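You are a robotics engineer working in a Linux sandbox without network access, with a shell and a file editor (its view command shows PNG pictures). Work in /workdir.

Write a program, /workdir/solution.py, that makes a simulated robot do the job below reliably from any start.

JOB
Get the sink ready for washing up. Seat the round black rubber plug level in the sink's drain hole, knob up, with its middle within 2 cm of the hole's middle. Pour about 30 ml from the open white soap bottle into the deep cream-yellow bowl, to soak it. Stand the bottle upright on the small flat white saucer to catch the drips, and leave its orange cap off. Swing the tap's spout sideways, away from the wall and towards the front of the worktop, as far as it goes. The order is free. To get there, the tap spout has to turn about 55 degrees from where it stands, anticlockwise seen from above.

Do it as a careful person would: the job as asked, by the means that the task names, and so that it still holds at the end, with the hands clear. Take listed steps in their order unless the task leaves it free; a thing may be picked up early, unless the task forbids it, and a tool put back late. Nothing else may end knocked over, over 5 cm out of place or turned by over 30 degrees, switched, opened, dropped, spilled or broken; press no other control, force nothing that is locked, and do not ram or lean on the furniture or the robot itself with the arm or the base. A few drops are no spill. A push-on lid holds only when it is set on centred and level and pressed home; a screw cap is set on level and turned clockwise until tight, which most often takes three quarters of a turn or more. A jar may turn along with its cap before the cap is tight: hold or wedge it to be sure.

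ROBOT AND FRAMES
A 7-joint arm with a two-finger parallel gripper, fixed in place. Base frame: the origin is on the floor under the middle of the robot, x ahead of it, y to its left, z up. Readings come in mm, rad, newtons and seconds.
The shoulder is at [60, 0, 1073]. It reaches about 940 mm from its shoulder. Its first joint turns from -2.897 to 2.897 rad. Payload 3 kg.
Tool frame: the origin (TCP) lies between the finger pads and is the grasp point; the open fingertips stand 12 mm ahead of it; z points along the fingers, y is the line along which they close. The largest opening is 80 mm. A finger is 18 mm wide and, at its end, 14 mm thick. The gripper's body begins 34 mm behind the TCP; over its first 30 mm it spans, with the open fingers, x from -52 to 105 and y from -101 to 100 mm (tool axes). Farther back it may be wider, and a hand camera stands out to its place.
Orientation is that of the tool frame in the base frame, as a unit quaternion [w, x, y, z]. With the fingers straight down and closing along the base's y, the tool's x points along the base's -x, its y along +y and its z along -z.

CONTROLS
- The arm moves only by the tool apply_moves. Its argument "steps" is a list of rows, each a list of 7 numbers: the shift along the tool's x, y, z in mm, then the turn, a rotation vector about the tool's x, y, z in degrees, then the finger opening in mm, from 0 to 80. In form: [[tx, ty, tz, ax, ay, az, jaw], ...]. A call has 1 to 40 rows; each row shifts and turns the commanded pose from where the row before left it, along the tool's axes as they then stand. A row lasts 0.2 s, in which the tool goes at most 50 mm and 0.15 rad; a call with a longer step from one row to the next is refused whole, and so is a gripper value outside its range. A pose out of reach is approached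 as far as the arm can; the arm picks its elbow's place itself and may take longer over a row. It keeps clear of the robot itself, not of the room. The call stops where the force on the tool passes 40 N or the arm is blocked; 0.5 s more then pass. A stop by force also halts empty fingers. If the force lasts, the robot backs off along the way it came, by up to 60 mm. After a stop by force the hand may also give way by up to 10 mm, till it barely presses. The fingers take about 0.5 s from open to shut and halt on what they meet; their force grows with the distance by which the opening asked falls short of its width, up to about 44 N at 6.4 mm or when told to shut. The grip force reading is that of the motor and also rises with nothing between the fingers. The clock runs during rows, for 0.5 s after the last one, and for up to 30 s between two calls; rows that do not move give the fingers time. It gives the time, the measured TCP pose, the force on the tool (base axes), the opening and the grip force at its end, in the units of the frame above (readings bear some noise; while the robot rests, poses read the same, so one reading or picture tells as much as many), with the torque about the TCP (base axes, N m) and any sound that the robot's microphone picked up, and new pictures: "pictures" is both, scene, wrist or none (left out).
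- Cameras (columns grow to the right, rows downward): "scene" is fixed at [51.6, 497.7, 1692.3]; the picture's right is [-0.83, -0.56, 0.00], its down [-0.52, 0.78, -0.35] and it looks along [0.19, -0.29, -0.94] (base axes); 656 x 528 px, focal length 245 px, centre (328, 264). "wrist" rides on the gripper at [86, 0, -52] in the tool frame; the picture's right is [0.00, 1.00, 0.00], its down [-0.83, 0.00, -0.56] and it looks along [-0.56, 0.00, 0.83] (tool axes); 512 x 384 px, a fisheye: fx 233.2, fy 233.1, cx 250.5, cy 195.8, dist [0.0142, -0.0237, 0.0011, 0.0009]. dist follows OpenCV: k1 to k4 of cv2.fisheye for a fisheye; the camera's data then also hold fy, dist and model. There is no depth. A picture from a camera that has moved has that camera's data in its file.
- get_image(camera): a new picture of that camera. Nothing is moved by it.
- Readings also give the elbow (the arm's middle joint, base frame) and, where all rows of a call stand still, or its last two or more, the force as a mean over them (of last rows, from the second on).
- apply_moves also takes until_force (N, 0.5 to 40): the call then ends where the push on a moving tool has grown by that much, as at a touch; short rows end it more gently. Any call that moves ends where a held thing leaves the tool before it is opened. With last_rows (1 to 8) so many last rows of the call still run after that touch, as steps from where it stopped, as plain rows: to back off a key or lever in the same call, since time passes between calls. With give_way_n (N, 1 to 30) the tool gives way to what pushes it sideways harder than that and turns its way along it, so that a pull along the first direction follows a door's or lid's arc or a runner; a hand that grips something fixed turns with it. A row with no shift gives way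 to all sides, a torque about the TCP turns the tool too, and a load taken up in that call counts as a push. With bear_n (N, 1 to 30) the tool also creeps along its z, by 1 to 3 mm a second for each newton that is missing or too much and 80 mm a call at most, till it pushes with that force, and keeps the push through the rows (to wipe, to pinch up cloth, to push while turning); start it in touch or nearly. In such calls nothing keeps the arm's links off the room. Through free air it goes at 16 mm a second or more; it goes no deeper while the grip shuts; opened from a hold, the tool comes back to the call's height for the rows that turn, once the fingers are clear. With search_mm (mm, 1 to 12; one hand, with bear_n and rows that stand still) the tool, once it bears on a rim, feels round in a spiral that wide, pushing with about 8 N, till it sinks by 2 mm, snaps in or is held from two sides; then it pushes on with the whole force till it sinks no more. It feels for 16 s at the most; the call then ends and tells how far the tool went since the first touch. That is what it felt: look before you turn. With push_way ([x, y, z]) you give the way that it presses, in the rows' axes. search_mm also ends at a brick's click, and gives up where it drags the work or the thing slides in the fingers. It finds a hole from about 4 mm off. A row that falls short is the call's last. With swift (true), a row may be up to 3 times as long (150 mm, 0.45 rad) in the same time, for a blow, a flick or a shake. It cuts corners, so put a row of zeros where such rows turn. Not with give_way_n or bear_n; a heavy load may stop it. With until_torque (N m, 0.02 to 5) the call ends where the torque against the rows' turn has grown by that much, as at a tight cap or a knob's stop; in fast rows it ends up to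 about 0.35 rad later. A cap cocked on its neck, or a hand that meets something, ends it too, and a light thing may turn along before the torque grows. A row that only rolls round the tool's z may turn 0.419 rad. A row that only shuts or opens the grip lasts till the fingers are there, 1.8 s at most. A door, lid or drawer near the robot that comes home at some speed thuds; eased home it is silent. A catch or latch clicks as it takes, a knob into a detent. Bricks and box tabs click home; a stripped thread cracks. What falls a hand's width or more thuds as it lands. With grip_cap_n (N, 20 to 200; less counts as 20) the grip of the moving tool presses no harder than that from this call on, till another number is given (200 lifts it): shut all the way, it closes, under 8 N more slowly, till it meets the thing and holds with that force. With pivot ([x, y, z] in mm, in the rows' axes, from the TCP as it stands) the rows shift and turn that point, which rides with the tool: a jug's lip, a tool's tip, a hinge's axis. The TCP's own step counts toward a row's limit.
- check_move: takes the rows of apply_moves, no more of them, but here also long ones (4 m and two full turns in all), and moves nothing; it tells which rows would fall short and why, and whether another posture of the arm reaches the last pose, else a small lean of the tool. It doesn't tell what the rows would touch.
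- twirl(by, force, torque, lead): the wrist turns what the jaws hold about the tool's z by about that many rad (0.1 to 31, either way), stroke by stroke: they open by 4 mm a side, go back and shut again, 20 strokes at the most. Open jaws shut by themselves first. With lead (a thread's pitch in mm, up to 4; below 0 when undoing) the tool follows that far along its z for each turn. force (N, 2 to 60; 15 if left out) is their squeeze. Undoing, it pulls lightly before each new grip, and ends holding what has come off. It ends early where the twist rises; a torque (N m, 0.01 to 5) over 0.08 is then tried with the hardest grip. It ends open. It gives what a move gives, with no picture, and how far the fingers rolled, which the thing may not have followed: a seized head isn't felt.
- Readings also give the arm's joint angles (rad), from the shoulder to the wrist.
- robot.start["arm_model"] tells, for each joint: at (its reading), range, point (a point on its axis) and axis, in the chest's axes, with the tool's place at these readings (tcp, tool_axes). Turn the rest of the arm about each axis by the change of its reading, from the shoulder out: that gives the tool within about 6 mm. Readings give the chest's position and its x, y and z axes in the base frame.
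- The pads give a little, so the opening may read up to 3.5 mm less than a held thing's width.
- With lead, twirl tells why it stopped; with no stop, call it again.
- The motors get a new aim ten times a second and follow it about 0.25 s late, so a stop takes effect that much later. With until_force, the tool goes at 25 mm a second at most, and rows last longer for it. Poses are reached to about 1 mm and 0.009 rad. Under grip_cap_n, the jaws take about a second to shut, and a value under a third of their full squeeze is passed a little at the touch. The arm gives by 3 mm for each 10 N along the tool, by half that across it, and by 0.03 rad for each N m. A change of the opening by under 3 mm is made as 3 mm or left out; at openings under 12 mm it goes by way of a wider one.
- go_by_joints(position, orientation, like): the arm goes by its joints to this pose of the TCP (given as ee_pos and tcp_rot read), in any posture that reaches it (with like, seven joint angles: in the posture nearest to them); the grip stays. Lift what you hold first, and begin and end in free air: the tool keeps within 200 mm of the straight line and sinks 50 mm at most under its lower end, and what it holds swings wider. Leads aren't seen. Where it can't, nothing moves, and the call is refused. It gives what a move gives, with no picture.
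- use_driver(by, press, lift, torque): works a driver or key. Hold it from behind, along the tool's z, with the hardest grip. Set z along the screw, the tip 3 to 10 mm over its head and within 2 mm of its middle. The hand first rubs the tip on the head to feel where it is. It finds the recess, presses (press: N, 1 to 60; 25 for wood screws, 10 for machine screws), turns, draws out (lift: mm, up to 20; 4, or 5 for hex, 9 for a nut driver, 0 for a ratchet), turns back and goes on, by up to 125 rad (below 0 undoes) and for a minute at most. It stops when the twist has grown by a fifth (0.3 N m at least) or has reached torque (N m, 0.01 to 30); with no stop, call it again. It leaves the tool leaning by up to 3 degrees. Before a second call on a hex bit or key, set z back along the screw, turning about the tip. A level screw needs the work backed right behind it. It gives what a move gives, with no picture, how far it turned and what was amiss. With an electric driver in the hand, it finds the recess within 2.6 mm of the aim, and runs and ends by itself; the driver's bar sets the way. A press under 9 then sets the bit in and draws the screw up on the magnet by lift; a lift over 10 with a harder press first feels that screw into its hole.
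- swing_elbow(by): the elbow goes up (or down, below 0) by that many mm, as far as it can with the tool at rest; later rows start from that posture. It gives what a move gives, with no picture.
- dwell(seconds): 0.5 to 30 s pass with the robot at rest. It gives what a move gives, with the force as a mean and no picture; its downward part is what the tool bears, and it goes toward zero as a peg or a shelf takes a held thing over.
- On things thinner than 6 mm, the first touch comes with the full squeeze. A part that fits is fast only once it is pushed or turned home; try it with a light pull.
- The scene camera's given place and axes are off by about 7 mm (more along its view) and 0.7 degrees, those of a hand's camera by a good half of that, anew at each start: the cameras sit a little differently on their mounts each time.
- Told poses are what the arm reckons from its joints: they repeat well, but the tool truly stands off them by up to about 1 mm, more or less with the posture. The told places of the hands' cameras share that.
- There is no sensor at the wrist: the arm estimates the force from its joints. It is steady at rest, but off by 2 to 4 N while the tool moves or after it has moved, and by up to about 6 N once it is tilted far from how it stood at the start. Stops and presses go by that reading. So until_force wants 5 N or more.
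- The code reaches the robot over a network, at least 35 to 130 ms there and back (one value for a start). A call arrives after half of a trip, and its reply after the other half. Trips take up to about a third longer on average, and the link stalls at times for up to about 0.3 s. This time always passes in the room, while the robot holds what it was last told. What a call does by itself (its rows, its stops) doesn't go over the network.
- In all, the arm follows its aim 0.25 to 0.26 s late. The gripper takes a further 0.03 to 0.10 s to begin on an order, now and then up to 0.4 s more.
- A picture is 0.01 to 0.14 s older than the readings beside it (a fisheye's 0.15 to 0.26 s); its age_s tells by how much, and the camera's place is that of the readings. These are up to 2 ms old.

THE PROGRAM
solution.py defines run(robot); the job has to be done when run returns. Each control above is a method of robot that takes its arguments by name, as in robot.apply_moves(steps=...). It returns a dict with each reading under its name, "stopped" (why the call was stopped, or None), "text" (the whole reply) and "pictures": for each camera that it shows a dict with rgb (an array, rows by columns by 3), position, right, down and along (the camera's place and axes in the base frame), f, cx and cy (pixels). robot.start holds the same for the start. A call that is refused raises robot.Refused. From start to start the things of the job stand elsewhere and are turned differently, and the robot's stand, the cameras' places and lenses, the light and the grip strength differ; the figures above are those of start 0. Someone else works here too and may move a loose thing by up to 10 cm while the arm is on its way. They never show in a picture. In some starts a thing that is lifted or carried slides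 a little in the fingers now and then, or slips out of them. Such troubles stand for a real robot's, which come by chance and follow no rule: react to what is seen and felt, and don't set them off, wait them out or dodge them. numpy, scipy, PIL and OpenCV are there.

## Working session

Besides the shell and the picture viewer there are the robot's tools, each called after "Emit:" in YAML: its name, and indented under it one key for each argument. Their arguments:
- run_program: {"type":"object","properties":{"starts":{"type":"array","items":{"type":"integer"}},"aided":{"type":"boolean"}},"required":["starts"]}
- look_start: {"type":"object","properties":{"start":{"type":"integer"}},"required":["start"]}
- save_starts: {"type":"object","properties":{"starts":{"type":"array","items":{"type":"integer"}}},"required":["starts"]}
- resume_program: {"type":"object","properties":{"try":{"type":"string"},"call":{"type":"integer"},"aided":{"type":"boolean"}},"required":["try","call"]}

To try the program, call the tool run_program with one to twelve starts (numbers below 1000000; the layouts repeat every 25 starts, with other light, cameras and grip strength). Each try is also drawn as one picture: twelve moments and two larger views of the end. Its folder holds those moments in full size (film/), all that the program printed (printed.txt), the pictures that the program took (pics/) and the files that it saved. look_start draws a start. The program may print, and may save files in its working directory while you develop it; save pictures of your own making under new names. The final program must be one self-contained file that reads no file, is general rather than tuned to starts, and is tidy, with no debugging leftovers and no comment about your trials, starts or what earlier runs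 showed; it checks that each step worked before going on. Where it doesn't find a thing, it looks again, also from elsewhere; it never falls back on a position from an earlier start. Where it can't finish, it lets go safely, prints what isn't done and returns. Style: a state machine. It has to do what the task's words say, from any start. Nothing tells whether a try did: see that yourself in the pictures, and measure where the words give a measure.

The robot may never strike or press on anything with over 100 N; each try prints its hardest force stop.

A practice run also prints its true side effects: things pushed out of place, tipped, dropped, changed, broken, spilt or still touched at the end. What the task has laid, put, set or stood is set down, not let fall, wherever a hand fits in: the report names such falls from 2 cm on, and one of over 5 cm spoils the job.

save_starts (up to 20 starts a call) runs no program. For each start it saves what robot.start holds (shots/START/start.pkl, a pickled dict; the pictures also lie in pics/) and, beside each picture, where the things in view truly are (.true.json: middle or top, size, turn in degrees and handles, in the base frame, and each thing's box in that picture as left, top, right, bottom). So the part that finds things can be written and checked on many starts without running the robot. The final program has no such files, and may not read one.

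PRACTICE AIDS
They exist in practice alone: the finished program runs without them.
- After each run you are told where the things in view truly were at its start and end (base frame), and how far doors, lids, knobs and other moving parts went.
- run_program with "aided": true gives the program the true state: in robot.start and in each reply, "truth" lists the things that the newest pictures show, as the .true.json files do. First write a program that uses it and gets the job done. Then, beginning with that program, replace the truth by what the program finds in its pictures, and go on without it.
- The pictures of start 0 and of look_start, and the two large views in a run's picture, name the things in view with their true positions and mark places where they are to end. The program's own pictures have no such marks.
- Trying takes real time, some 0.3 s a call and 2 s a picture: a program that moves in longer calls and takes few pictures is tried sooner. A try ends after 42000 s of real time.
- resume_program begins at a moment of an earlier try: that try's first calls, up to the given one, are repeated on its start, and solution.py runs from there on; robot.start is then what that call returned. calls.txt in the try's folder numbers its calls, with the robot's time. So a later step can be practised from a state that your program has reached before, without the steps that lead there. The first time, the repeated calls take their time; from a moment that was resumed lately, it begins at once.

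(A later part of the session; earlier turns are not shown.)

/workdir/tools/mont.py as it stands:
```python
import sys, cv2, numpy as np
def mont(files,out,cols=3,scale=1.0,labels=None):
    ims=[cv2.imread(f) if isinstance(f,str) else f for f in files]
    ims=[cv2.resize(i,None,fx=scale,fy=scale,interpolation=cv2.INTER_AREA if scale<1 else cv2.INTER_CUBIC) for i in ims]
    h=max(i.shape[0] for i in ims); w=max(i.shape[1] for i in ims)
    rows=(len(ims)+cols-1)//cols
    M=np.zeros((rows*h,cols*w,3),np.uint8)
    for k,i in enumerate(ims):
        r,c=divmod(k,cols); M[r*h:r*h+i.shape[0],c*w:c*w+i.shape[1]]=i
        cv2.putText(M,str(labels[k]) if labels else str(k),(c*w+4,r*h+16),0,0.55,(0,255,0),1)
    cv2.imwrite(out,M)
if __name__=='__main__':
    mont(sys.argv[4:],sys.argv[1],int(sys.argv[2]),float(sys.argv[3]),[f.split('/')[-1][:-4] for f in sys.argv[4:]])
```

View /workdir/view/a.png

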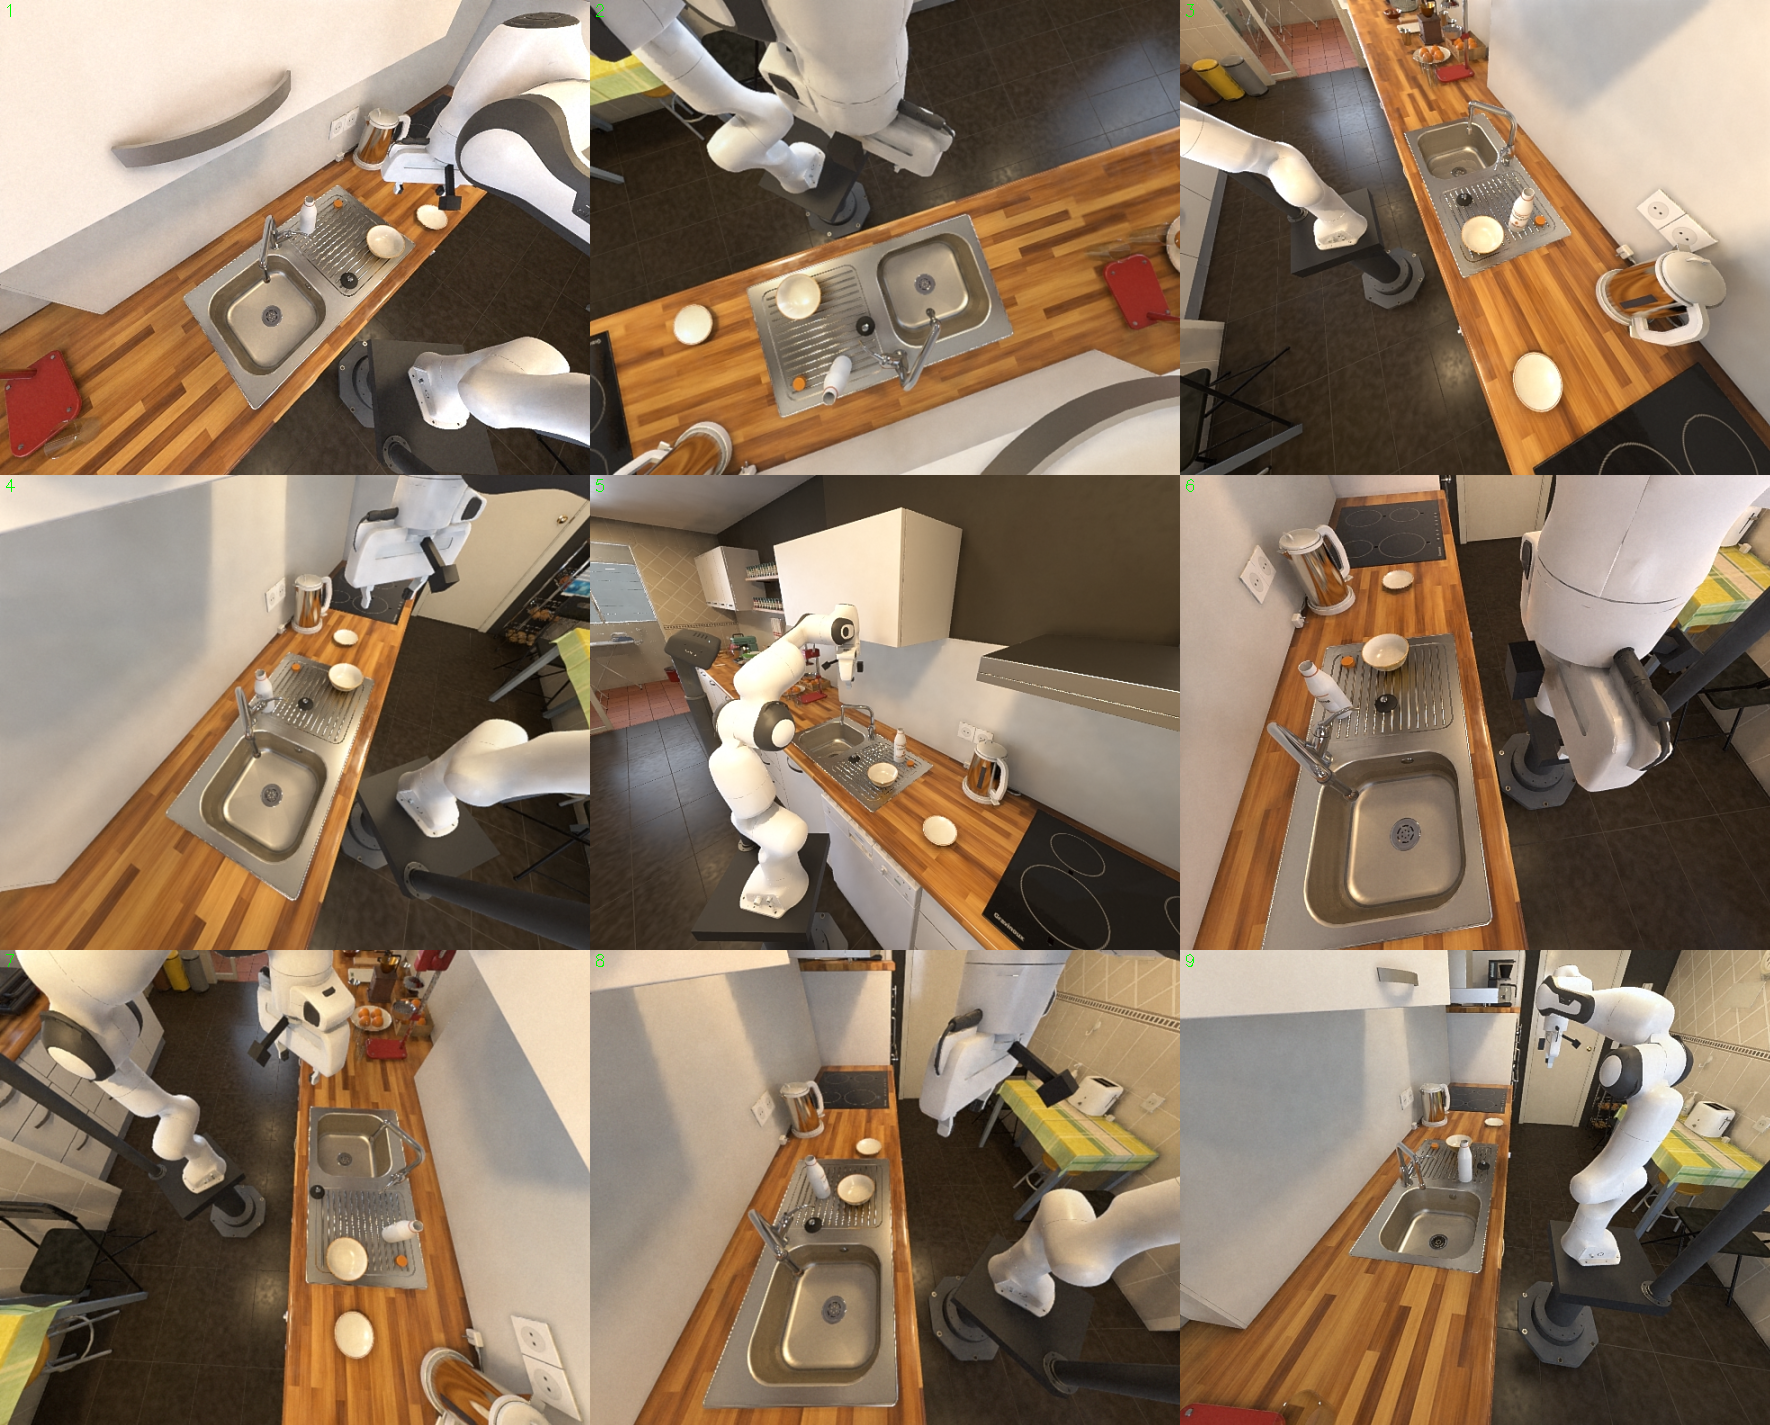

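View /workdir/view/b.png

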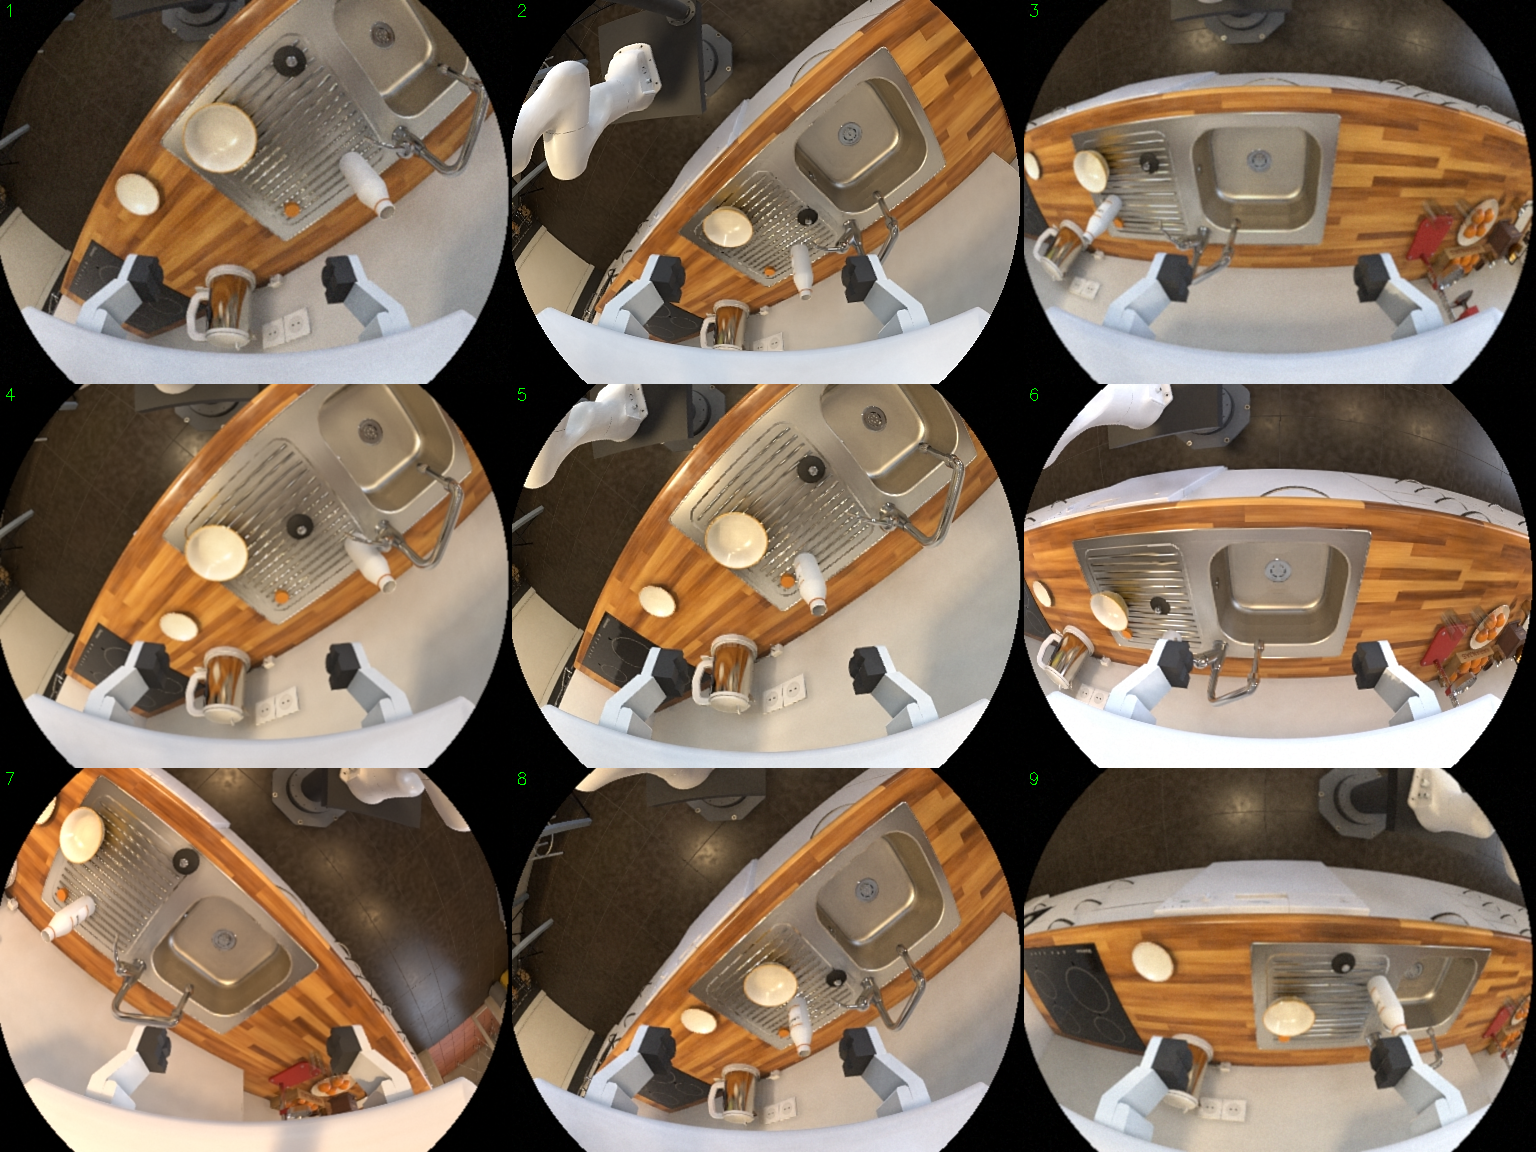

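```bash
cd /workdir; cat > tools/common.py <<'E'
import pickle, json, numpy as np, cv2
def load(s):
    d=pickle.load(open(f'/workdir/shots/{s}/start.pkl','rb'))
    t=json.load(open(f'/workdir/shots/{s}/pics/000_scene.true.json'))['things']
    t2=json.load(open(f'/workdir/shots/{s}/pics/000_wrist.true.json'))['things']
    T={x['name']:x for x in t2}; T.update({x['name']:x for x in t})
    return d,T
def frame(T):
    k=T['kitchen sink bowl']; a=np.radians(k['yaw']+180)
    R=np.array([[np.cos(a),-np.sin(a),0],[np.sin(a),np.cos(a),0],[0,0,1]])
    o=np.array([k['top'][0],k['top'][1],0.])
    return o,R
def project(p,P):
    P=np.asarray(P,float)
    d=P-np.asarray(p['position'])
    x=d@np.asarray(p['right']); y=d@np.asarray(p['down']); z=d@np.asarray(p['along'])
    if p.get('model')=='fisheye':
        r=np.hypot(x,y)+1e-9; th=np.arctan2(r,z); k=p['dist']; t2=th*th
        td=th*(1+t2*(k[0]+t2*(k[1]+t2*(k[2]+t2*k[3]))))
        u=p['cx']+p['f']*td*x/r; v=p['cy']+p['fy']*td*y/r
        ok=th<1.2
    else:
        zz=np.maximum(z,1e-3)
        u=p['cx']+p['f']*x/zz; v=p['cy']+p['f']*y/zz; ok=z>1
    return np.stack([u,v],-1),ok
def ortho(p,o,R,z,xr,yr,res):
    xs=np.arange(xr[0],xr[1],res); ys=np.arange(yr[0],yr[1],res)
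    X,Y=np.meshgrid(xs[::-1],ys[::-1],indexing='ij')
    P=o+np.stack([X,Y,np.full_like(X,z,dtype=float)],-1)@R.T
    uv,ok=project(p,P); uv[~ok]=-10
    return cv2.remap(p['rgb'],uv[...,0].astype('f4'),uv[...,1].astype('f4'),cv2.INTER_CUBIC)
E
cat > tools/summ2.py <<'E'
from common import *
np.set_printoptions(precision=0,suppress=True)
for s in range(25):
    d,T=load(s); o,R=frame(T)
    f=lambda p:((np.array(p,float)-o)@R)[:2]
    print(s,'yaw',T['kitchen sink bowl']['yaw']+180,'sh',f([60,0,0]),'plug',f(T['sink plug']['centre']),'bot',f(T['dish soap bottle']['centre']),'bowl',f(T['yellow cereal bowl']['centre']),'sau',f(T['saucer']['centre']),'piv',f(T['tap spout']['pivot']),T['tap spout']['now'],'ee',f(d['ee_pos']),'| reach',np.array([np.hypot(T[n]['centre'][0]-60,T[n]['centre'][1]) for n in['sink plug','dish soap bottle','yellow cereal bowl','saucer','tap spout']]),round(np.hypot(o[0]-60,o[1])))
names={}
for s in range(40):
    d,T=load(s); o,R=frame(T)
    for n,x in T.items():
        if n not in names:
            names[n]=1; print(n,{k:((np.array(v,float)-o)@R if k in('centre','pivot','handles') else v) for k,v in x.items()})
E
cd tools; python3 summ2.py; python3 -c "
from common import *
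from mont import mont
ims=[]
for s in [2,1,6,15,31,35]:
    d,T=load(s); o,R=frame(T)
    ims.append(ortho(d['pictures']['scene'],o,R,902,(-350,450),(-1100,500),2)[...,::-1].copy())
    ims.append(ortho(d['pictures']['wrist'],o,R,902,(-350,450),(-1100,500),2)[...,::-1].copy())
mont(ims[:8],'../view/a.png',2,1)
"
```

```text
0 yaw 45.0 sh [-545. -315.] plug [  24. -253.] bot [  22. -442.] bowl [-110. -419.] sau [ -54. -759.] piv [ 175. -177.] 20.0 ee [-236.   15.] | reach [573. 581. 448. 663. 694.] 629
1 yaw 45.0 sh [-545. -315.] plug [-122. -280.] bot [ 144. -319.] bowl [-114. -474.] sau [-166. -740.] piv [ 175. -177.] 20.0 ee [-122. -393.] | reach [425. 689. 460. 570. 694.] 629
2 yaw 45.0 sh [-595. -365.] plug [  44. -252.] bot [ 136. -359.] bowl [-119. -413.] sau [-141. -772.] piv [ 175. -177.] 20.0 ee [-293.  -99.] | reach [649. 731. 479. 610. 756.] 698
3 yaw 0.0 sh [-578. -122.] plug [ -79. -297.] bot [  55. -482.] bowl [ -88. -492.] sau [-122. -915.] piv [ 175. -176.] 20.0 ee [-244.   46.] | reach [529. 728. 614. 915. 699.] 591
4 yaw 45.0 sh [-495. -264.] plug [  21. -339.] bot [ 153. -260.] bowl [ -81. -506.] sau [   8. -804.] piv [ 176. -176.] 20.0 ee [-136. -347.] | reach [521. 648. 479. 737. 633.] 561
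5 yaw 45.0 sh [-546. -515.] plug [ -40. -267.] bot [ 134. -433.] bowl [ -47. -493.] sau [ -84. -831.] piv [ 175. -176.] 20.0 ee [-101. -357.] | reach [563. 684. 499. 560. 773.] 750
6 yaw 0.0 sh [-528. -372.] plug [  18. -330.] bot [ 141. -325.] bowl [  10. -488.] sau [ -11. -910.] piv [ 175. -176.] 20.0 ee [-288.  -13.] | reach [548. 671. 550. 746. 696.] 646
7 yaw 315.0 sh [-696.  -79.] plug [-163. -247.] bot [ 115. -409.] bowl [ -66. -503.] sau [ -45. -728.] piv [ 175. -176.] 20.0 ee [-253. -137.] | reach [559. 875. 759. 919. 818.] 700
8 yaw 45.0 sh [-646. -114.] plug [  78. -238.] bot [  72. -385.] bowl [ -69. -364.] sau [-103. -662.] piv [ 175. -175.] 20.0 ee [-300. -167.] | reach [735. 767. 629. 771. 767.] 656
9 yaw 0.0 sh [-578.  -72.] plug [-143. -360.] bot [ -74. -247.] bowl [   3. -495.] sau [-155. -853.] piv [ 175. -176.] 20.0 ee [-385. -532.] | reach [522. 534. 719. 888. 701.] 582
10 yaw 45.0 sh [-546. -414.] plug [ -95. -279.] bot [ 154. -396.] bowl [ -40. -472.] sau [-134. -753.] piv [ 175. -176.] 20.0 ee [-104. -362.] | reach [470. 700. 509. 534. 728.] 685
11 yaw 45.0 sh [-646. -214.] plug [-163. -254.] bot [  48. -447.] bowl [-134. -399.] sau [-146. -898.] piv [ 175. -176.] 20.0 ee [-316. -491.] | reach [484. 732. 544. 847. 772.] 680
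12 yaw 45.0 sh [-545. -214.] plug [  22. -237.] bot [ 189. -302.] bowl [ -91. -448.] sau [ -62. -907.] piv [ 175. -175.] 20.0 ee [-263. -591.] | reach [568. 739. 510. 844. 673.] 586
13 yaw 45.0 sh [-595. -264.] plug [  92. -368.] bot [  37. -245.] bowl [ -59. -420.] sau [-156. -659.] piv [ 175. -176.] 20.0 ee [-177. -376.] | reach [695. 633. 558. 591. 731.] 651
14 yaw 45.0 sh [-545. -214.] plug [-142. -305.] bot [  57. -424.] bowl [-115. -457.] sau [ -98. -761.] piv [ 175. -175.] 20.0 ee [ -79. -226.] | reach [413. 638. 494. 706. 673.] 586
15 yaw 45.0 sh [-595. -115.] plug [ -18. -254.] bot [   4. -368.] bowl [-148. -496.] sau [-196. -721.] piv [ 175. -176.] 20.0 ee [-244.  -27.] | reach [594. 651. 588. 726. 717.] 606
16 yaw 0.0 sh [-578.  -72.] plug [ -18. -225.] bot [ 118. -438.] bowl [-110. -488.] sau [-145. -687.] piv [ 175. -176.] 20.0 ee [-274. -394.] | reach [581. 786. 626. 752. 701.] 582
17 yaw 0.0 sh [-528. -472.] plug [ -51. -311.] bot [  74. -355.] bowl [ -64. -478.] sau [ -71. -858.] piv [ 175. -176.] 20.0 ee [ -98. -248.] | reach [503. 613. 464. 598. 738.] 708
18 yaw 45.0 sh [-545. -315.] plug [ -74. -239.] bot [  48. -543.] bowl [-109. -448.] sau [ -85. -895.] piv [ 175. -177.] 20.0 ee [-166. -569.] | reach [478. 636. 456. 741. 694.] 629
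19 yaw 45.0 sh [-546. -515.] plug [  72. -427.] bot [  51. -535.] bowl [-103. -506.] sau [ -17. -830.] piv [ 175. -176.] 20.0 ee [-104. -483.] | reach [624. 597. 443. 616. 773.] 750
20 yaw 45.0 sh [-646. -315.] plug [ -35. -226.] bot [ 180. -255.] bowl [   6. -470.] sau [ -25. -745.] piv [ 175. -176.] 20.0 ee [-382. -486.] | reach [617. 828. 670. 755. 790.] 718
21 yaw 45.0 sh [-545. -315.] plug [-124. -340.] bot [ 117. -393.] bowl [-128. -514.] sau [ -80. -842.] piv [ 175. -177.] 20.0 ee [-175. -171.] | reach [422. 667. 462. 703. 694.] 629
22 yaw 45.0 sh [-545. -315.] plug [  78. -335.] bot [ 175. -339.] bowl [-127. -526.] sau [ -46. -862.] piv [ 175. -177.] 20.0 ee [-107. -455.] | reach [623. 721. 468. 741. 694.] 629
23 yaw 45.0 sh [-545. -214.] plug [ -72. -300.] bot [ 175. -392.] bowl [ -78. -475.] sau [ -27. -665.] piv [ 175. -175.] 20.0 ee [-370. -490.] | reach [481. 742. 535. 687. 673.] 586
24 yaw 45.0 sh [-545. -315.] plug [ -83. -343.] bot [ 146. -366.] bowl [  13. -486.] sau [-156. -878.] piv [ 175. -177.] 20.0 ee [-169. -255.] | reach [463. 693. 584. 684. 694.] 629
sink plug {'name': 'sink plug', 'centre': array([  24., -253.,  915.]), 'size': [64.0, 64.0, 27.0], 'yaw': -13.0, 'tilt': 0, 'foot_top_z': [902.0, 929.0], 'handles': array([[  24., -253.,  924.]]), 'box': [235, 265, 254, 283]}
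kitchen sink bowl {'name': 'kitchen sink bowl', 'top': [223.0, 608.0, 749.0], 'size': [260.0, 270.0], 'yaw': -135.0}
dish soap bottle {'name': 'dish soap bottle', 'centre': array([  22., -442.,  996.]), 'size': [60.0, 60.0, 188.0], 'yaw': 132.0, 'tilt': 0, 'foot_top_z': [902.0, 1090.0], 'box': [214, 190, 249, 233]}
yellow cereal bowl {'name': 'yellow cereal bowl', 'centre': array([-110., -419.,  932.]), 'size': [140.0, 140.0, 59.0], 'yaw': -136.0, 'tilt': 0, 'foot_top_z': [902.0, 961.0], 'box': [254, 199, 295, 236]}
saucer {'name': 'saucer', 'centre': array([ -54., -759.,  912.]), 'size': [124.0, 124.0, 24.0], 'yaw': -152.0, 'tilt': 0, 'foot_top_z': [900.0, 924.0], 'box': [236, 140, 267, 164]}
tap spout {'name': 'tap spout', 'centre': array([ 122., -122., 1085.]), 'handles': array([[ 112., -112., 1113.]]), 'moves': 'turns', 'axis': [0.0, 0.0, 1.0], 'pivot': array([ 175., -177., 1002.]), 'now': 20.0, 'shut_open': [-10.0, 75.0], 'box': [160, 288, 236, 341]}
kitchen tap lever {'name': 'kitchen tap lever', 'centre': array([ 121., -221., 1000.]), 'handles': array([[  81., -256., 1006.]]), 'moves': 'turns', 'axis': [-1.0, 0.09, 0.0], 'pivot': array([ 136., -209.,  991.]), 'now': -0.0, 'shut_open': [0.0, 28.0], 'box': [314, 253, 349, 267]}
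sink wall cupboard flap {'name': 'sink wall cupboard flap', 'centre': array([  21.,  -37., 1719.]), 'handles': array([[ -21.,  -37., 1564.]]), 'moves': 'turns', 'axis': [0.71, 0.71, 0.0], 'pivot': array([  13.,  429., 1920.]), 'now': 0.0, 'shut_open': [0.0, 88.0], 'box': [520, 0, 656, 248]}
lid {'name': 'lid', 'centre': array([ 142., -502.,  910.]), 'size': [38.0, 38.0, 16.0], 'yaw': 180.0, 'tilt': 0, 'foot_top_z': [902.0, 918.0], 'box': [411, 230, 423, 240]}
```

View /workdir/view/a.png

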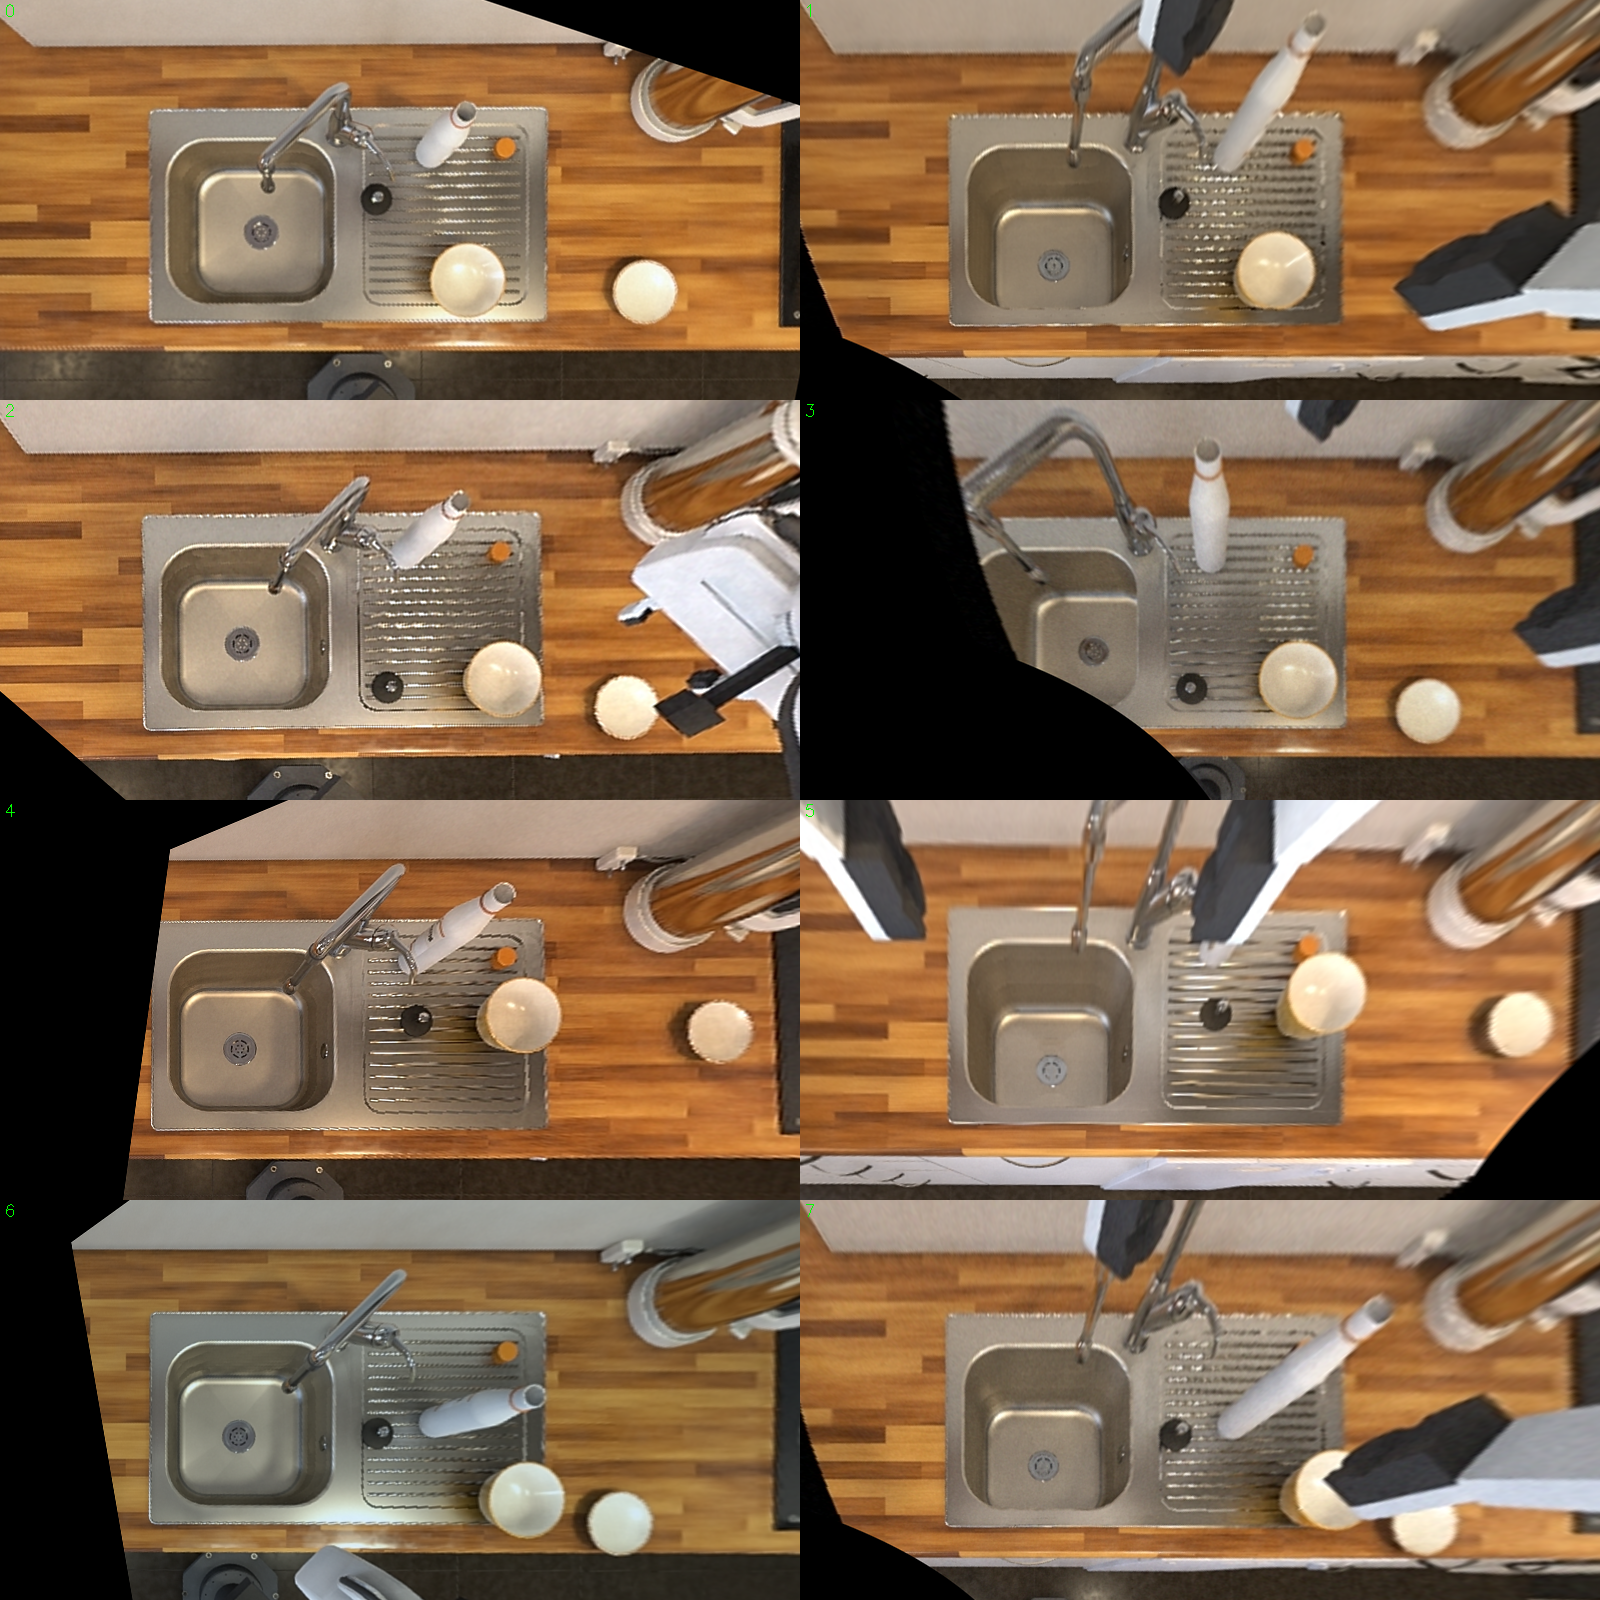

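```bash
cd /workdir
mkdir -p exp; cat > exp/lib0.py <<'E'
import numpy as np, pickle, time
from scipy.spatial.transform import Rotation as Rot
np.set_printoptions(precision=2,suppress=True,linewidth=200)
def rz(a):
    a=np.radians(a); return np.array([[np.cos(a),-np.sin(a),0],[np.sin(a),np.cos(a),0],[0,0,1]])
def ry(a):
    a=np.radians(a); return np.array([[np.cos(a),0,np.sin(a)],[0,1,0],[-np.sin(a),0,np.cos(a)]])
def q2R(q): return Rot.from_quat([q[1],q[2],q[3],q[0]]).as_matrix()
def R2q(R):
    x,y,z,w=Rot.from_matrix(R).as_quat(); return [w,x,y,z]
def tool(head,tilt,roll=0):
    """fingers lean by tilt from straight down toward head; roll 0: camera on the near side, 180: far/upper side"""
    return rz(head)@ry(180-tilt)@rz(roll)
class A:
    def __init__(s,robot,truth=None):
        s.r=robot; s.last=robot.start; s.jaw=80; s.log=[]
        T={x['name']:x for x in (truth or robot.start['truth'])}; s.T=T
        k=T['kitchen sink bowl']; s.K=rz(k['yaw']+180); s.o=np.array([k['top'][0],k['top'][1],0.])
    def k(s,p): return (np.array(p,float)-s.o)@s.K
    def pos(s,n): return s.k(s.T[n]['centre'])
    def pose(s): return s.k(s.last['ee_pos']), s.K.T@q2R(s.last['tcp_rot'])
    def take(s,r,tag=''):
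        s.last=r
        for x in r.get('truth') or []: s.T[x['name']]=x
        p,R=s.pose()
        print(tag,'t',r['time'],'p',p,'z',R[:,2],'F',r['force'],'M',r['wrist_torque'],'w',r['grip_width'],r['gripper_force'],'q',np.array(r['joint angles']),'stop',r['stopped'])
        return r
    def rows(s,p1,R1,step=40,ang=7,jaw=None):
        p,R=s.pose(); p1=np.array(p1,float)
        rv=Rot.from_matrix(R.T@R1).as_rotvec(degrees=True)
        n=max(1,int(np.ceil(max(np.linalg.norm(p1-p)/step,np.linalg.norm(rv)/ang))))
        dR=Rot.from_rotvec(rv/n,degrees=True).as_matrix(); out=[]
        for i in range(n):
            out.append([*(R.T@(p1-p)/n),*(rv/n),s.jaw]); R=R@dR
        return [[float(v) for v in r] for r in out]
    def move(s,p1,R1=None,step=40,ang=7,jaw=None,tag='',**kw):
        if jaw is not None: s.jaw=jaw
        if R1 is None: R1=s.pose()[1]
        rows=s.rows(p1,R1,step,ang)
        pics=kw.pop('pictures',None)
        while rows:
            k=dict(kw)
            if len(rows)<=40 and pics: rows+= [[0,0,0,0,0,0,s.jaw]]*min(2,40-len(rows)); k['pictures']=pics
            r=s.take(s.r.apply_moves(steps=rows[:40],**k),tag); rows=rows[40:]
            if r['stopped']: break
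        p,R=s.pose(); print('    err',p-p1,Rot.from_matrix(R1.T@R).as_rotvec(degrees=True))
        return r
    def grip(s,jaw,**kw):
        s.jaw=jaw; return s.take(s.r.apply_moves(steps=[[0,0,0,0,0,0,jaw]]*3,**kw),'grip')
    def joints(s,p,R,like=None):
        kw={} if like is None else {'like':[float(v) for v in like]}
        return s.take(s.r.go_by_joints(position=[float(v) for v in s.o+s.K@np.array(p,float)],orientation=[float(v) for v in R2q(s.K@R)],**kw),'joints')
E
cat > exp/e1.py <<'E'
def run(robot):
    a=A(robot)
    print(robot.start.keys()); print(robot.start['truth'])
    P='both'
    r=a.move([-150,-300,1250],tool(0,0),pictures=P); print(r['text']); print(r.keys())
    a.move([-60,-300,1170],tool(0,0),pictures=P)
    a.move([-60,-200,1180],tool(0,0),pictures=P)
    a.move([-80,0,1180],tool(0,0),pictures=P)
    a.move([-80,40,1180],tool(-30,20),pictures=P)
    a.move([-80,40,1050],tool(-45,25),pictures=P)
    a.move([-60,40,950],tool(-45,25),pictures=P)
    a.move([-20,10,850],tool(-20,15),pictures=P)
    a.move([-80,40,1000],tool(-20,20),pictures=P)
    a.move([-120,-200,1100],tool(0,20),pictures=P)
    a.move([-100,-280,1020],tool(0,25),pictures=P)
    a.move([-122,-280,960],tool(0,0),pictures=P)
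    a.move([-60,-320,1040],tool(0,35),pictures=P)
    a.move([-60,-470,1060],tool(0,0),pictures=P)
    a.move([-60,-470,1060],tool(35,30),pictures=P)
    a.move([-110,-740,1060],tool(0,0),pictures=P)
    a.move([-110,-740,1200],tool(0,15),pictures=P)
    for i in range(3):
        r=a.take(robot.dwell(seconds=2))
    print(r['text'])
    print(robot.check_move(steps=[[0,0,-300,0,0,0,80],[0,900,0,0,0,0,80]]))
E
cat exp/lib0.py exp/e1.py > solution.py
```

```text
(no output)
```

Emit:
run_program:
  starts: [1]
  aided: true

```text
start 1: the program ran to its end; ended at 42 s after 21 calls; force stops 0; side effects: none; picture: runs/003_start1/film.png
truly, at the start (base frame, mm): sink plug middle [335.0, 324.0, 915.0], turned -60.0 degrees; kitchen sink bowl top [223.0, 608.0, 749.0], turned -135.0 degrees; dish soap bottle middle [550.0, 484.0, 996.0], turned 104.0 degrees; yellow cereal bowl middle [478.0, 192.0, 932.0], turned -106.0 degrees; saucer middle [629.0, -33.0, 912.0], turned -154.0 degrees; tap spout middle [395.0, 608.0, 1085.0], turned to 20.0 degrees (shut -10.0, open 75.0); kitchen tap lever middle [465.0, 537.0, 1000.0], turned to -0.0 degrees (shut 0.0, open 28.0)
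truly, at the end (base frame, mm): sink plug middle [378.0, 293.0, 915.0], turned -64.0 degrees; kitchen sink bowl top [223.0, 608.0, 749.0], turned -135.0 degrees; dish soap bottle middle [550.0, 484.0, 996.0], turned 104.0 degrees; yellow cereal bowl middle [478.0, 192.0, 932.0], turned -106.0 degrees; saucer middle [629.0, -33.0, 912.0], turned -154.0 degrees; tap spout middle [395.0, 608.0, 1085.0], turned to 20.0 degrees (shut -10.0, open 75.0); kettle lid middle [987.0, 184.0, 1126.0], turned to -0.0 degrees (shut 0.0, open 80.0); electric kettle middle [991.0, 153.0, 1021.0], turned -83.0 degrees; kettle switch middle [1000.0, 81.0, 938.0], turned to 0.0 degrees (shut 0.0, open 14.0); lid middle [679.0, 354.0, 910.0], turned -135.0 degrees
truly, parts that move: tap spout turns from -10 (shut) to 75 (open) degrees: 20 at the start, 20 to 20 on the way, 20 at the end; kitchen tap lever turns from 0 (shut) to 28 (open) degrees: -0 at the start, -0 to -0 on the way, -0 at the end; kettle switch turns from 0 (shut) to 14 (open) degrees: 0 at the start, 0 to 0 on the way, 0 at the end; kettle lid turns from 0 (shut) to 80 (open) degrees: -0 at the start, -0 to -0 on the way, -0 at the end
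 0.5, -0.4] M [0.08, 0.12, -0.02] w 80.0 0.1 q [ 0.56  0.03 -0.61  1.76  0.22  1.18 -0.9 ] stop None
time: 42.2
ee_pos: [667.6, 7.2, 1199.3]
tcp_rot: [0.123, -0.38, 0.916, 0.045]
force: [0.0, 0.5, -0.4]
mean force: [-0.04, 0.46, -0.46]
wrist_torque: [0.08, 0.12, -0.02]
grip_width: 80.0
gripper_force: 0.1
joint angles: [0.564, 0.03, -0.613, 1.765, 0.22, 1.176, -0.901]
elbow: [150.0, 0.9, 1387.0]
chest position: [0.1, 0.1, 1073.1]
chest axes: [[1.0, 0.0, 0.0], [0.0, 1.0, 0.0], [0.0, 0.0, 1.0]]
{'stopped': None, 'text': 'would fall short: row 1, 2 (row 1: the arm is stretched; short by 32.0 mm and 0.0 rad; no clear posture reaches the last pose from here)', 'would fall short': 'row 1, 2 (row 1: the arm is stretched; short by 32.0 mm and 0.0 rad; no clear posture reaches the last pose from here)', 'truth': [{'name': 'sink plug', 'centre': [378.0, 293.0, 915.0], 'size': [64.0, 64.0, 27.0], 'yaw': -64.0, 'tilt': 0, 'foot_top_z': [902.0, 929.0], 'handles': [[378.0, 293.0, 924.0]]}, {'name': 'kitchen sink bowl', 'top': [223.0, 608.0, 749.0], 'size': [260.0, 270.0], 'yaw': -135.0}, {'name': 'dish soap bottle', 'centre': [550.0, 484.0, 996.0], 'size': [60.0, 60.0, 188.0], 'yaw': 104.0, 'tilt': 0, 'foot_top_z': [902.0, 1090.0]}, {'name': 'yellow cereal bowl', 'centre': [478.0, 192.0, 932.0], 'size': [140.0, 140.0, 59.0], 'yaw': -106.0, 'tilt': 0, 'foot_top_z': [902.0, 961.0]}, {'name': 'saucer', 'centre': [629.0, -33.0, 912.0], 'size': [124.0, 124.0, 24.0], 'yaw': -154.0, 'tilt': 0, 'foot_top_z': [900.0, 924.0]}, {'name': 'tap spout', 'centre': [395.0, 608.0, 1085.0], 'handles': [[382.0, 608.0, 1113.0]], 'moves': 'turns', 'axis': [0.0, 0.0, 1.0], 'pivot': [472.0, 607.0, 1002.0], 'now': 20.0, 'shut_open': [-10.0, 75.0]}, {'name': 'kettle lid', 'centre': [987.0, 184.0, 1126.0], 'handles':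 [[983.0, 214.0, 1148.0]], 'moves': 'turns', 'axis': [0.99, 0.12, 0.0], 'pivot': [994.0, 126.0, 1124.0], 'now': -0.0, 'shut_open': [0.0, 80.0]}, {'name': 'electric kettle', 'centre': [991.0, 153.0, 1021.0], 'size': [205.0, 142.0, 211.0], 'yaw': -83.0, 'tilt': 0, 'foot_top_z': [916.0, 1127.0], 'handles': [[1002.0, 65.0, 1041.0]]}, {'name': 'kettle switch', 'centre': [1000.0, 81.0, 938.0], 'handles': [[1000.0, 76.0, 942.0]], 'moves': 'turns', 'axis': [0.99, 0.12, 0.0], 'pivot': [995.0, 119.0, 938.0], 'now': 0.0, 'shut_open': [0.0, 14.0]}, {'name': 'lid', 'centre': [679.0, 354.0, 910.0], 'size': [38.0, 38.0, 16.0], 'yaw': -135.0, 'tilt': 0, 'foot_top_z': [902.0, 918.0]}], 'pictures': {}}
```

```bash
cd /workdir; ls runs/003_start1 runs/003_start1/pics | head -30; tail -n +3 runs/003_start1/printed.txt | cut -c1-200 | head -64; python3 tools/mont.py view/a.png 4 0.9 $(ls runs/003_start1/pics/*wrist.png | tail -n +2 | head -16)
```

```text
runs/003_start1:
calls.txt
film
film.png
pics
printed.txt
solution.py

runs/003_start1/pics:
000_scene.json
000_scene.png
000_wrist.json
000_wrist.png
001_scene.json
001_scene.png
001_wrist.json
001_wrist.png
002_scene.json
002_scene.png
002_wrist.json
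002_wrist.png
003_scene.json
003_scene.png
003_wrist.json
003_wrist.png
004_scene.json
004_scene.png
004_wrist.json
004_wrist.png
005_scene.json
 t 2.4 p [-149.98 -300.17 1250.4 ] z [ 0.  0. -1.] F [-0.2, -0.1, 0.2] M [0.14, 0.08, -0.13] w 80.0 0.1 q [ 0.7  -0.5   0.09  2.11  0.04  1.53 -0.01] stop None
    err [ 0.02 -0.17  0.4 ] [-0.    0.   -0.03]
time: 2.4
ee_pos: [329.2, 289.7, 1250.4]
tcp_rot: [0.0, -0.383, 0.924, 0.0]
force: [-0.2, -0.1, 0.2]
mean force: [-0.36, 0.29, -0.16]
wrist_torque: [0.14, 0.08, -0.13]
grip_width: 80.0
gripper_force: 0.1
joint angles: [0.703, -0.504, 0.089, 2.11, 0.044, 1.532, -0.007]
elbow: [-6.0, -46.8, 1389.0]
joints allow a turn about the tool's z of: [2.269, -4.712]
chest position: [0.1, 0.1, 1073.1]
chest axes: [[1.0, 0.0, 0.0], [0.0, 1.0, 0.0], [0.0, 0.0, 1.0]]
dict_keys(['stopped', 'text', 'time', 'ee_pos', 'tcp_rot', 'force', 'mean force', 'wrist_torque', 'grip_width', 'gripper_force', 'joint angles', 'elbow', "joints allow a turn about the tool's z of", '
 t 4.2 p [ -60.03 -300.45 1169.5 ] z [ 0.  0. -1.] F [-0.7, -0.2, -0.3] M [-0.04, 0.05, -0.26] w 80.0 0.1 q [ 0.69 -0.24  0.11  2.08  0.03  1.3   0.01] stop None
    err [-0.03 -0.45 -0.5 ] [-0.    0.   -0.03]
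 t 5.9 p [ -60.46 -199.62 1180.4 ] z [ 0.  0. -1.] F [-1.8, 0.5, -0.8] M [0.15, -0.13, -0.14] w 80.0 0.1 q [ 0.76 -0.21  0.24  2.01  0.05  1.33  0.19] stop None
    err [-0.46  0.38  0.4 ] [-0.    0.   -0.03]
 t 8.1 p [ -79.2     0.28 1179.8 ] z [ 0.  0. -1.] F [-2.2, -0.6, 0.4] M [0.23, -0.34, -0.03] w 80.0 0.0 q [ 0.9  -0.    0.47  1.79  0.    1.35  0.59] stop None
    err [ 0.8   0.28 -0.2 ] [-0.    0.   -0.03]
 t 10.3 p [ -80.04   40.16 1180.1 ] z [ 0.3  -0.17 -0.94] F [-1.5, 0.6, 1.3] M [0.28, 0.07, -0.17] w 80.0 0.0 q [ 0.96 -0.    0.57  1.83 -0.36  1.22  1.38] stop None
    err [-0.04  0.16  0.1 ] [0.08 0.02 0.04]
 t 12.2 p [ -79.83   40.09 1049.8 ] z [ 0.3  -0.3  -0.91] F [0.1, 1.5, -0.6] M [0.09, -0.07, -0.26] w 80.0 0.0 q [ 1.    0.16  0.58  1.98 -0.59  1.11  1.86] stop None
    err [ 0.17  0.09 -0.2 ] [-0.14  0.04 -0.09]
 t 13.8 p [-60.53  40.02 949.6 ] z [ 0.3  -0.3  -0.91] F [-1.1, 1.4, -0.5] M [0.11, 0.08, -0.01] w 80.0 0.1 q [ 1.07  0.34  0.47  2.   -0.74  0.96  2.  ] stop None
    err [-0.53  0.02 -0.4 ] [ 0.    0.04 -0.  ]
 t 15.6 p [-19.45   9.55 850.4 ] z [ 0.24 -0.08 -0.97] F [-1.1, 0.7, -0.7] M [-0.13, 0.01, -0.06] w 80.0 0.1 q [ 0.91  0.54  0.46  2.03 -0.81  0.6   1.53] stop None
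    err [ 0.55 -0.45  0.4 ] [-0.19  0.12  0.34]
 t 17.7 p [ -80.82   40.94 1000.1 ] z [ 0.32 -0.12 -0.94] F [-0.1, 1.3, 0.4] M [0.08, 0.19, -0.23] w 80.0 0.1 q [ 0.9   0.15  0.61  2.14 -0.58  0.78  1.46] stop None
    err [-0.82  0.94  0.1 ] [ 0.08 -0.03  0.02]
 t 20.1 p [-118.94 -200.25 1100.9 ] z [ 0.34 -0.   -0.94] F [1.0, 1.5, -1.0] M [-0.08, 0.12, -0.15] w 80.0 0.0 q [ 0.89 -0.52  0.18  2.61 -0.01  0.7   0.28] stop None
    err [ 1.06 -0.25  0.9 ] [ 0.17 -0.1  -0.3 ]
 t 21.7 p [-100.69 -279.87 1019.8 ] z [ 0.42 -0.   -0.91] F [-1.5, 1.5, -0.5] M [-0.03, -0.09, -0.14] w 80.0 0.1 q [ 0.81 -0.38  0.06  2.78 -0.05  0.31  0.13] stop None
    err [-0.69  0.13 -0.2 ] [0.21 0.09 0.06]
 t 23.6 p [-120.84 -279.8   960.2 ] z [ 0.  0. -1.] F [0.5, 2.5, 0.1] M [-0.23, 0.07, -0.16] w 80.0 0.0 q [ 0.83 -0.19  0.03  2.61  0.02  0.72  0.07] stop None
    err [1.16 0.2  0.2 ] [-0.17 -0.19  0.08]
 t 25.6 p [ -59.26 -319.61 1040.1 ] z [ 0.57  0.   -0.82] F [-0.3, 0.0, -0.1] M [-0.02, 0.12, -0.31] w 80.0 0.0 q [ 0.81 -0.3  -0.04  2.74  0.01  0.09 -0.02] stop None
    err [0.74 0.39 0.1 ] [-0.24  0.17 -0.16]
 t 27.6 p [ -60.74 -470.3  1059.8 ] z [-0. -0. -1.] F [-1.5, 2.6, -0.2] M [-0.2, 0.04, -0.21] w 80.0 0.1 q [ 0.72 -0.1  -0.24  2.22 -0.03  1.03 -0.29] stop None
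    err [-0.74 -0.3  -0.2 ] [ 0.02  0.26 -0.03]
 t 30.1 p [ -59.89 -469.73 1060.  ] z [ 0.42  0.28 -0.86] F [-2.3, -0.1, 0.9] M [0.25, -0.11, -0.3] w 80.0 0.0 q [ 0.91 -0.24 -0.51  2.44  0.52  0.68 -1.37] stop None
    err [0.11 0.27 0.  ] [ 0.49 -0.16 -0.05]
 t 32.5 p [-109.46 -739.92 1059.7 ] z [-0.    0.01 -1.  ] F [-0.8, 0.0, 0.4] M [0.0, -0.08, -0.2] w 80.0 0.0 q [ 0.59  0.24 -0.63  1.84  0.16  1.12 -0.88] stop None
    err [ 0.54  0.08 -0.3 ] [-0.51  0.04 -0.03]
 t 34.3 p [-110.52 -739.28 1199.5 ] z [ 0.26 -0.01 -0.97] F [0.0, 0.5, -0.5] M [0.06, 0.13, -0.02] w 80.0 0.0 q [ 0.56  0.03 -0.61  1.76  0.22  1.18 -0.9 ] stop None
    err [-0.52  0.72 -0.5 ] [ 0.62 -0.03 -0.14]
 t 37.0 p [-110.45 -739.21 1199.3 ] z [ 0.26 -0.01 -0.97] F [-0.1, 0.5, -0.4] M [0.07, 0.12, -0.03] w 80.0 0.0 q [ 0.56  0.03 -0.61  1.76  0.22  1.18 -0.9 ] stop None
 t 39.6 p [-110.45 -739.21 1199.3 ] z [ 0.26 -0.01 -0.97] F [-0.1, 0.4, -0.5] M [0.08, 0.12, -0.02] w 80.0 0.0 q [ 0.56  0.03 -0.61  1.76  0.22  1.18 -0.9 ] stop None
 t 42.2 p [-110.45 -739.21 1199.3 ] z [ 0.26 -0.01 -0.97] F [0.0, 0.5, -0.4] M [0.08, 0.12, -0.02] w 80.0 0.1 q [ 0.56  0.03 -0.61  1.76  0.22  1.18 -0.9 ] stop None
time: 42.2
ee_pos: [667.6, 7.2, 1199.3]
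tcp_rot: [0.123, -0.38, 0.916, 0.045]
force: [0.0, 0.5, -0.4]
mean force: [-0.04, 0.46, -0.46]
wrist_torque: [0.08, 0.12, -0.02]
grip_width: 80.0
gripper_force: 0.1
joint angles: [0.564, 0.03, -0.613, 1.765, 0.22, 1.176, -0.901]
elbow: [150.0, 0.9, 1387.0]
chest position: [0.1, 0.1, 1073.1]
chest axes: [[1.0, 0.0, 0.0], [0.0, 1.0, 0.0], [0.0, 0.0, 1.0]]
{'stopped': None, 'text': 'would fall short: row 1, 2 (row 1: the arm is stretched; short by 32.0 mm and 0.0 rad; no clear posture reaches the last pose from here)', 'would fall short': 'row 1, 2 (row
```

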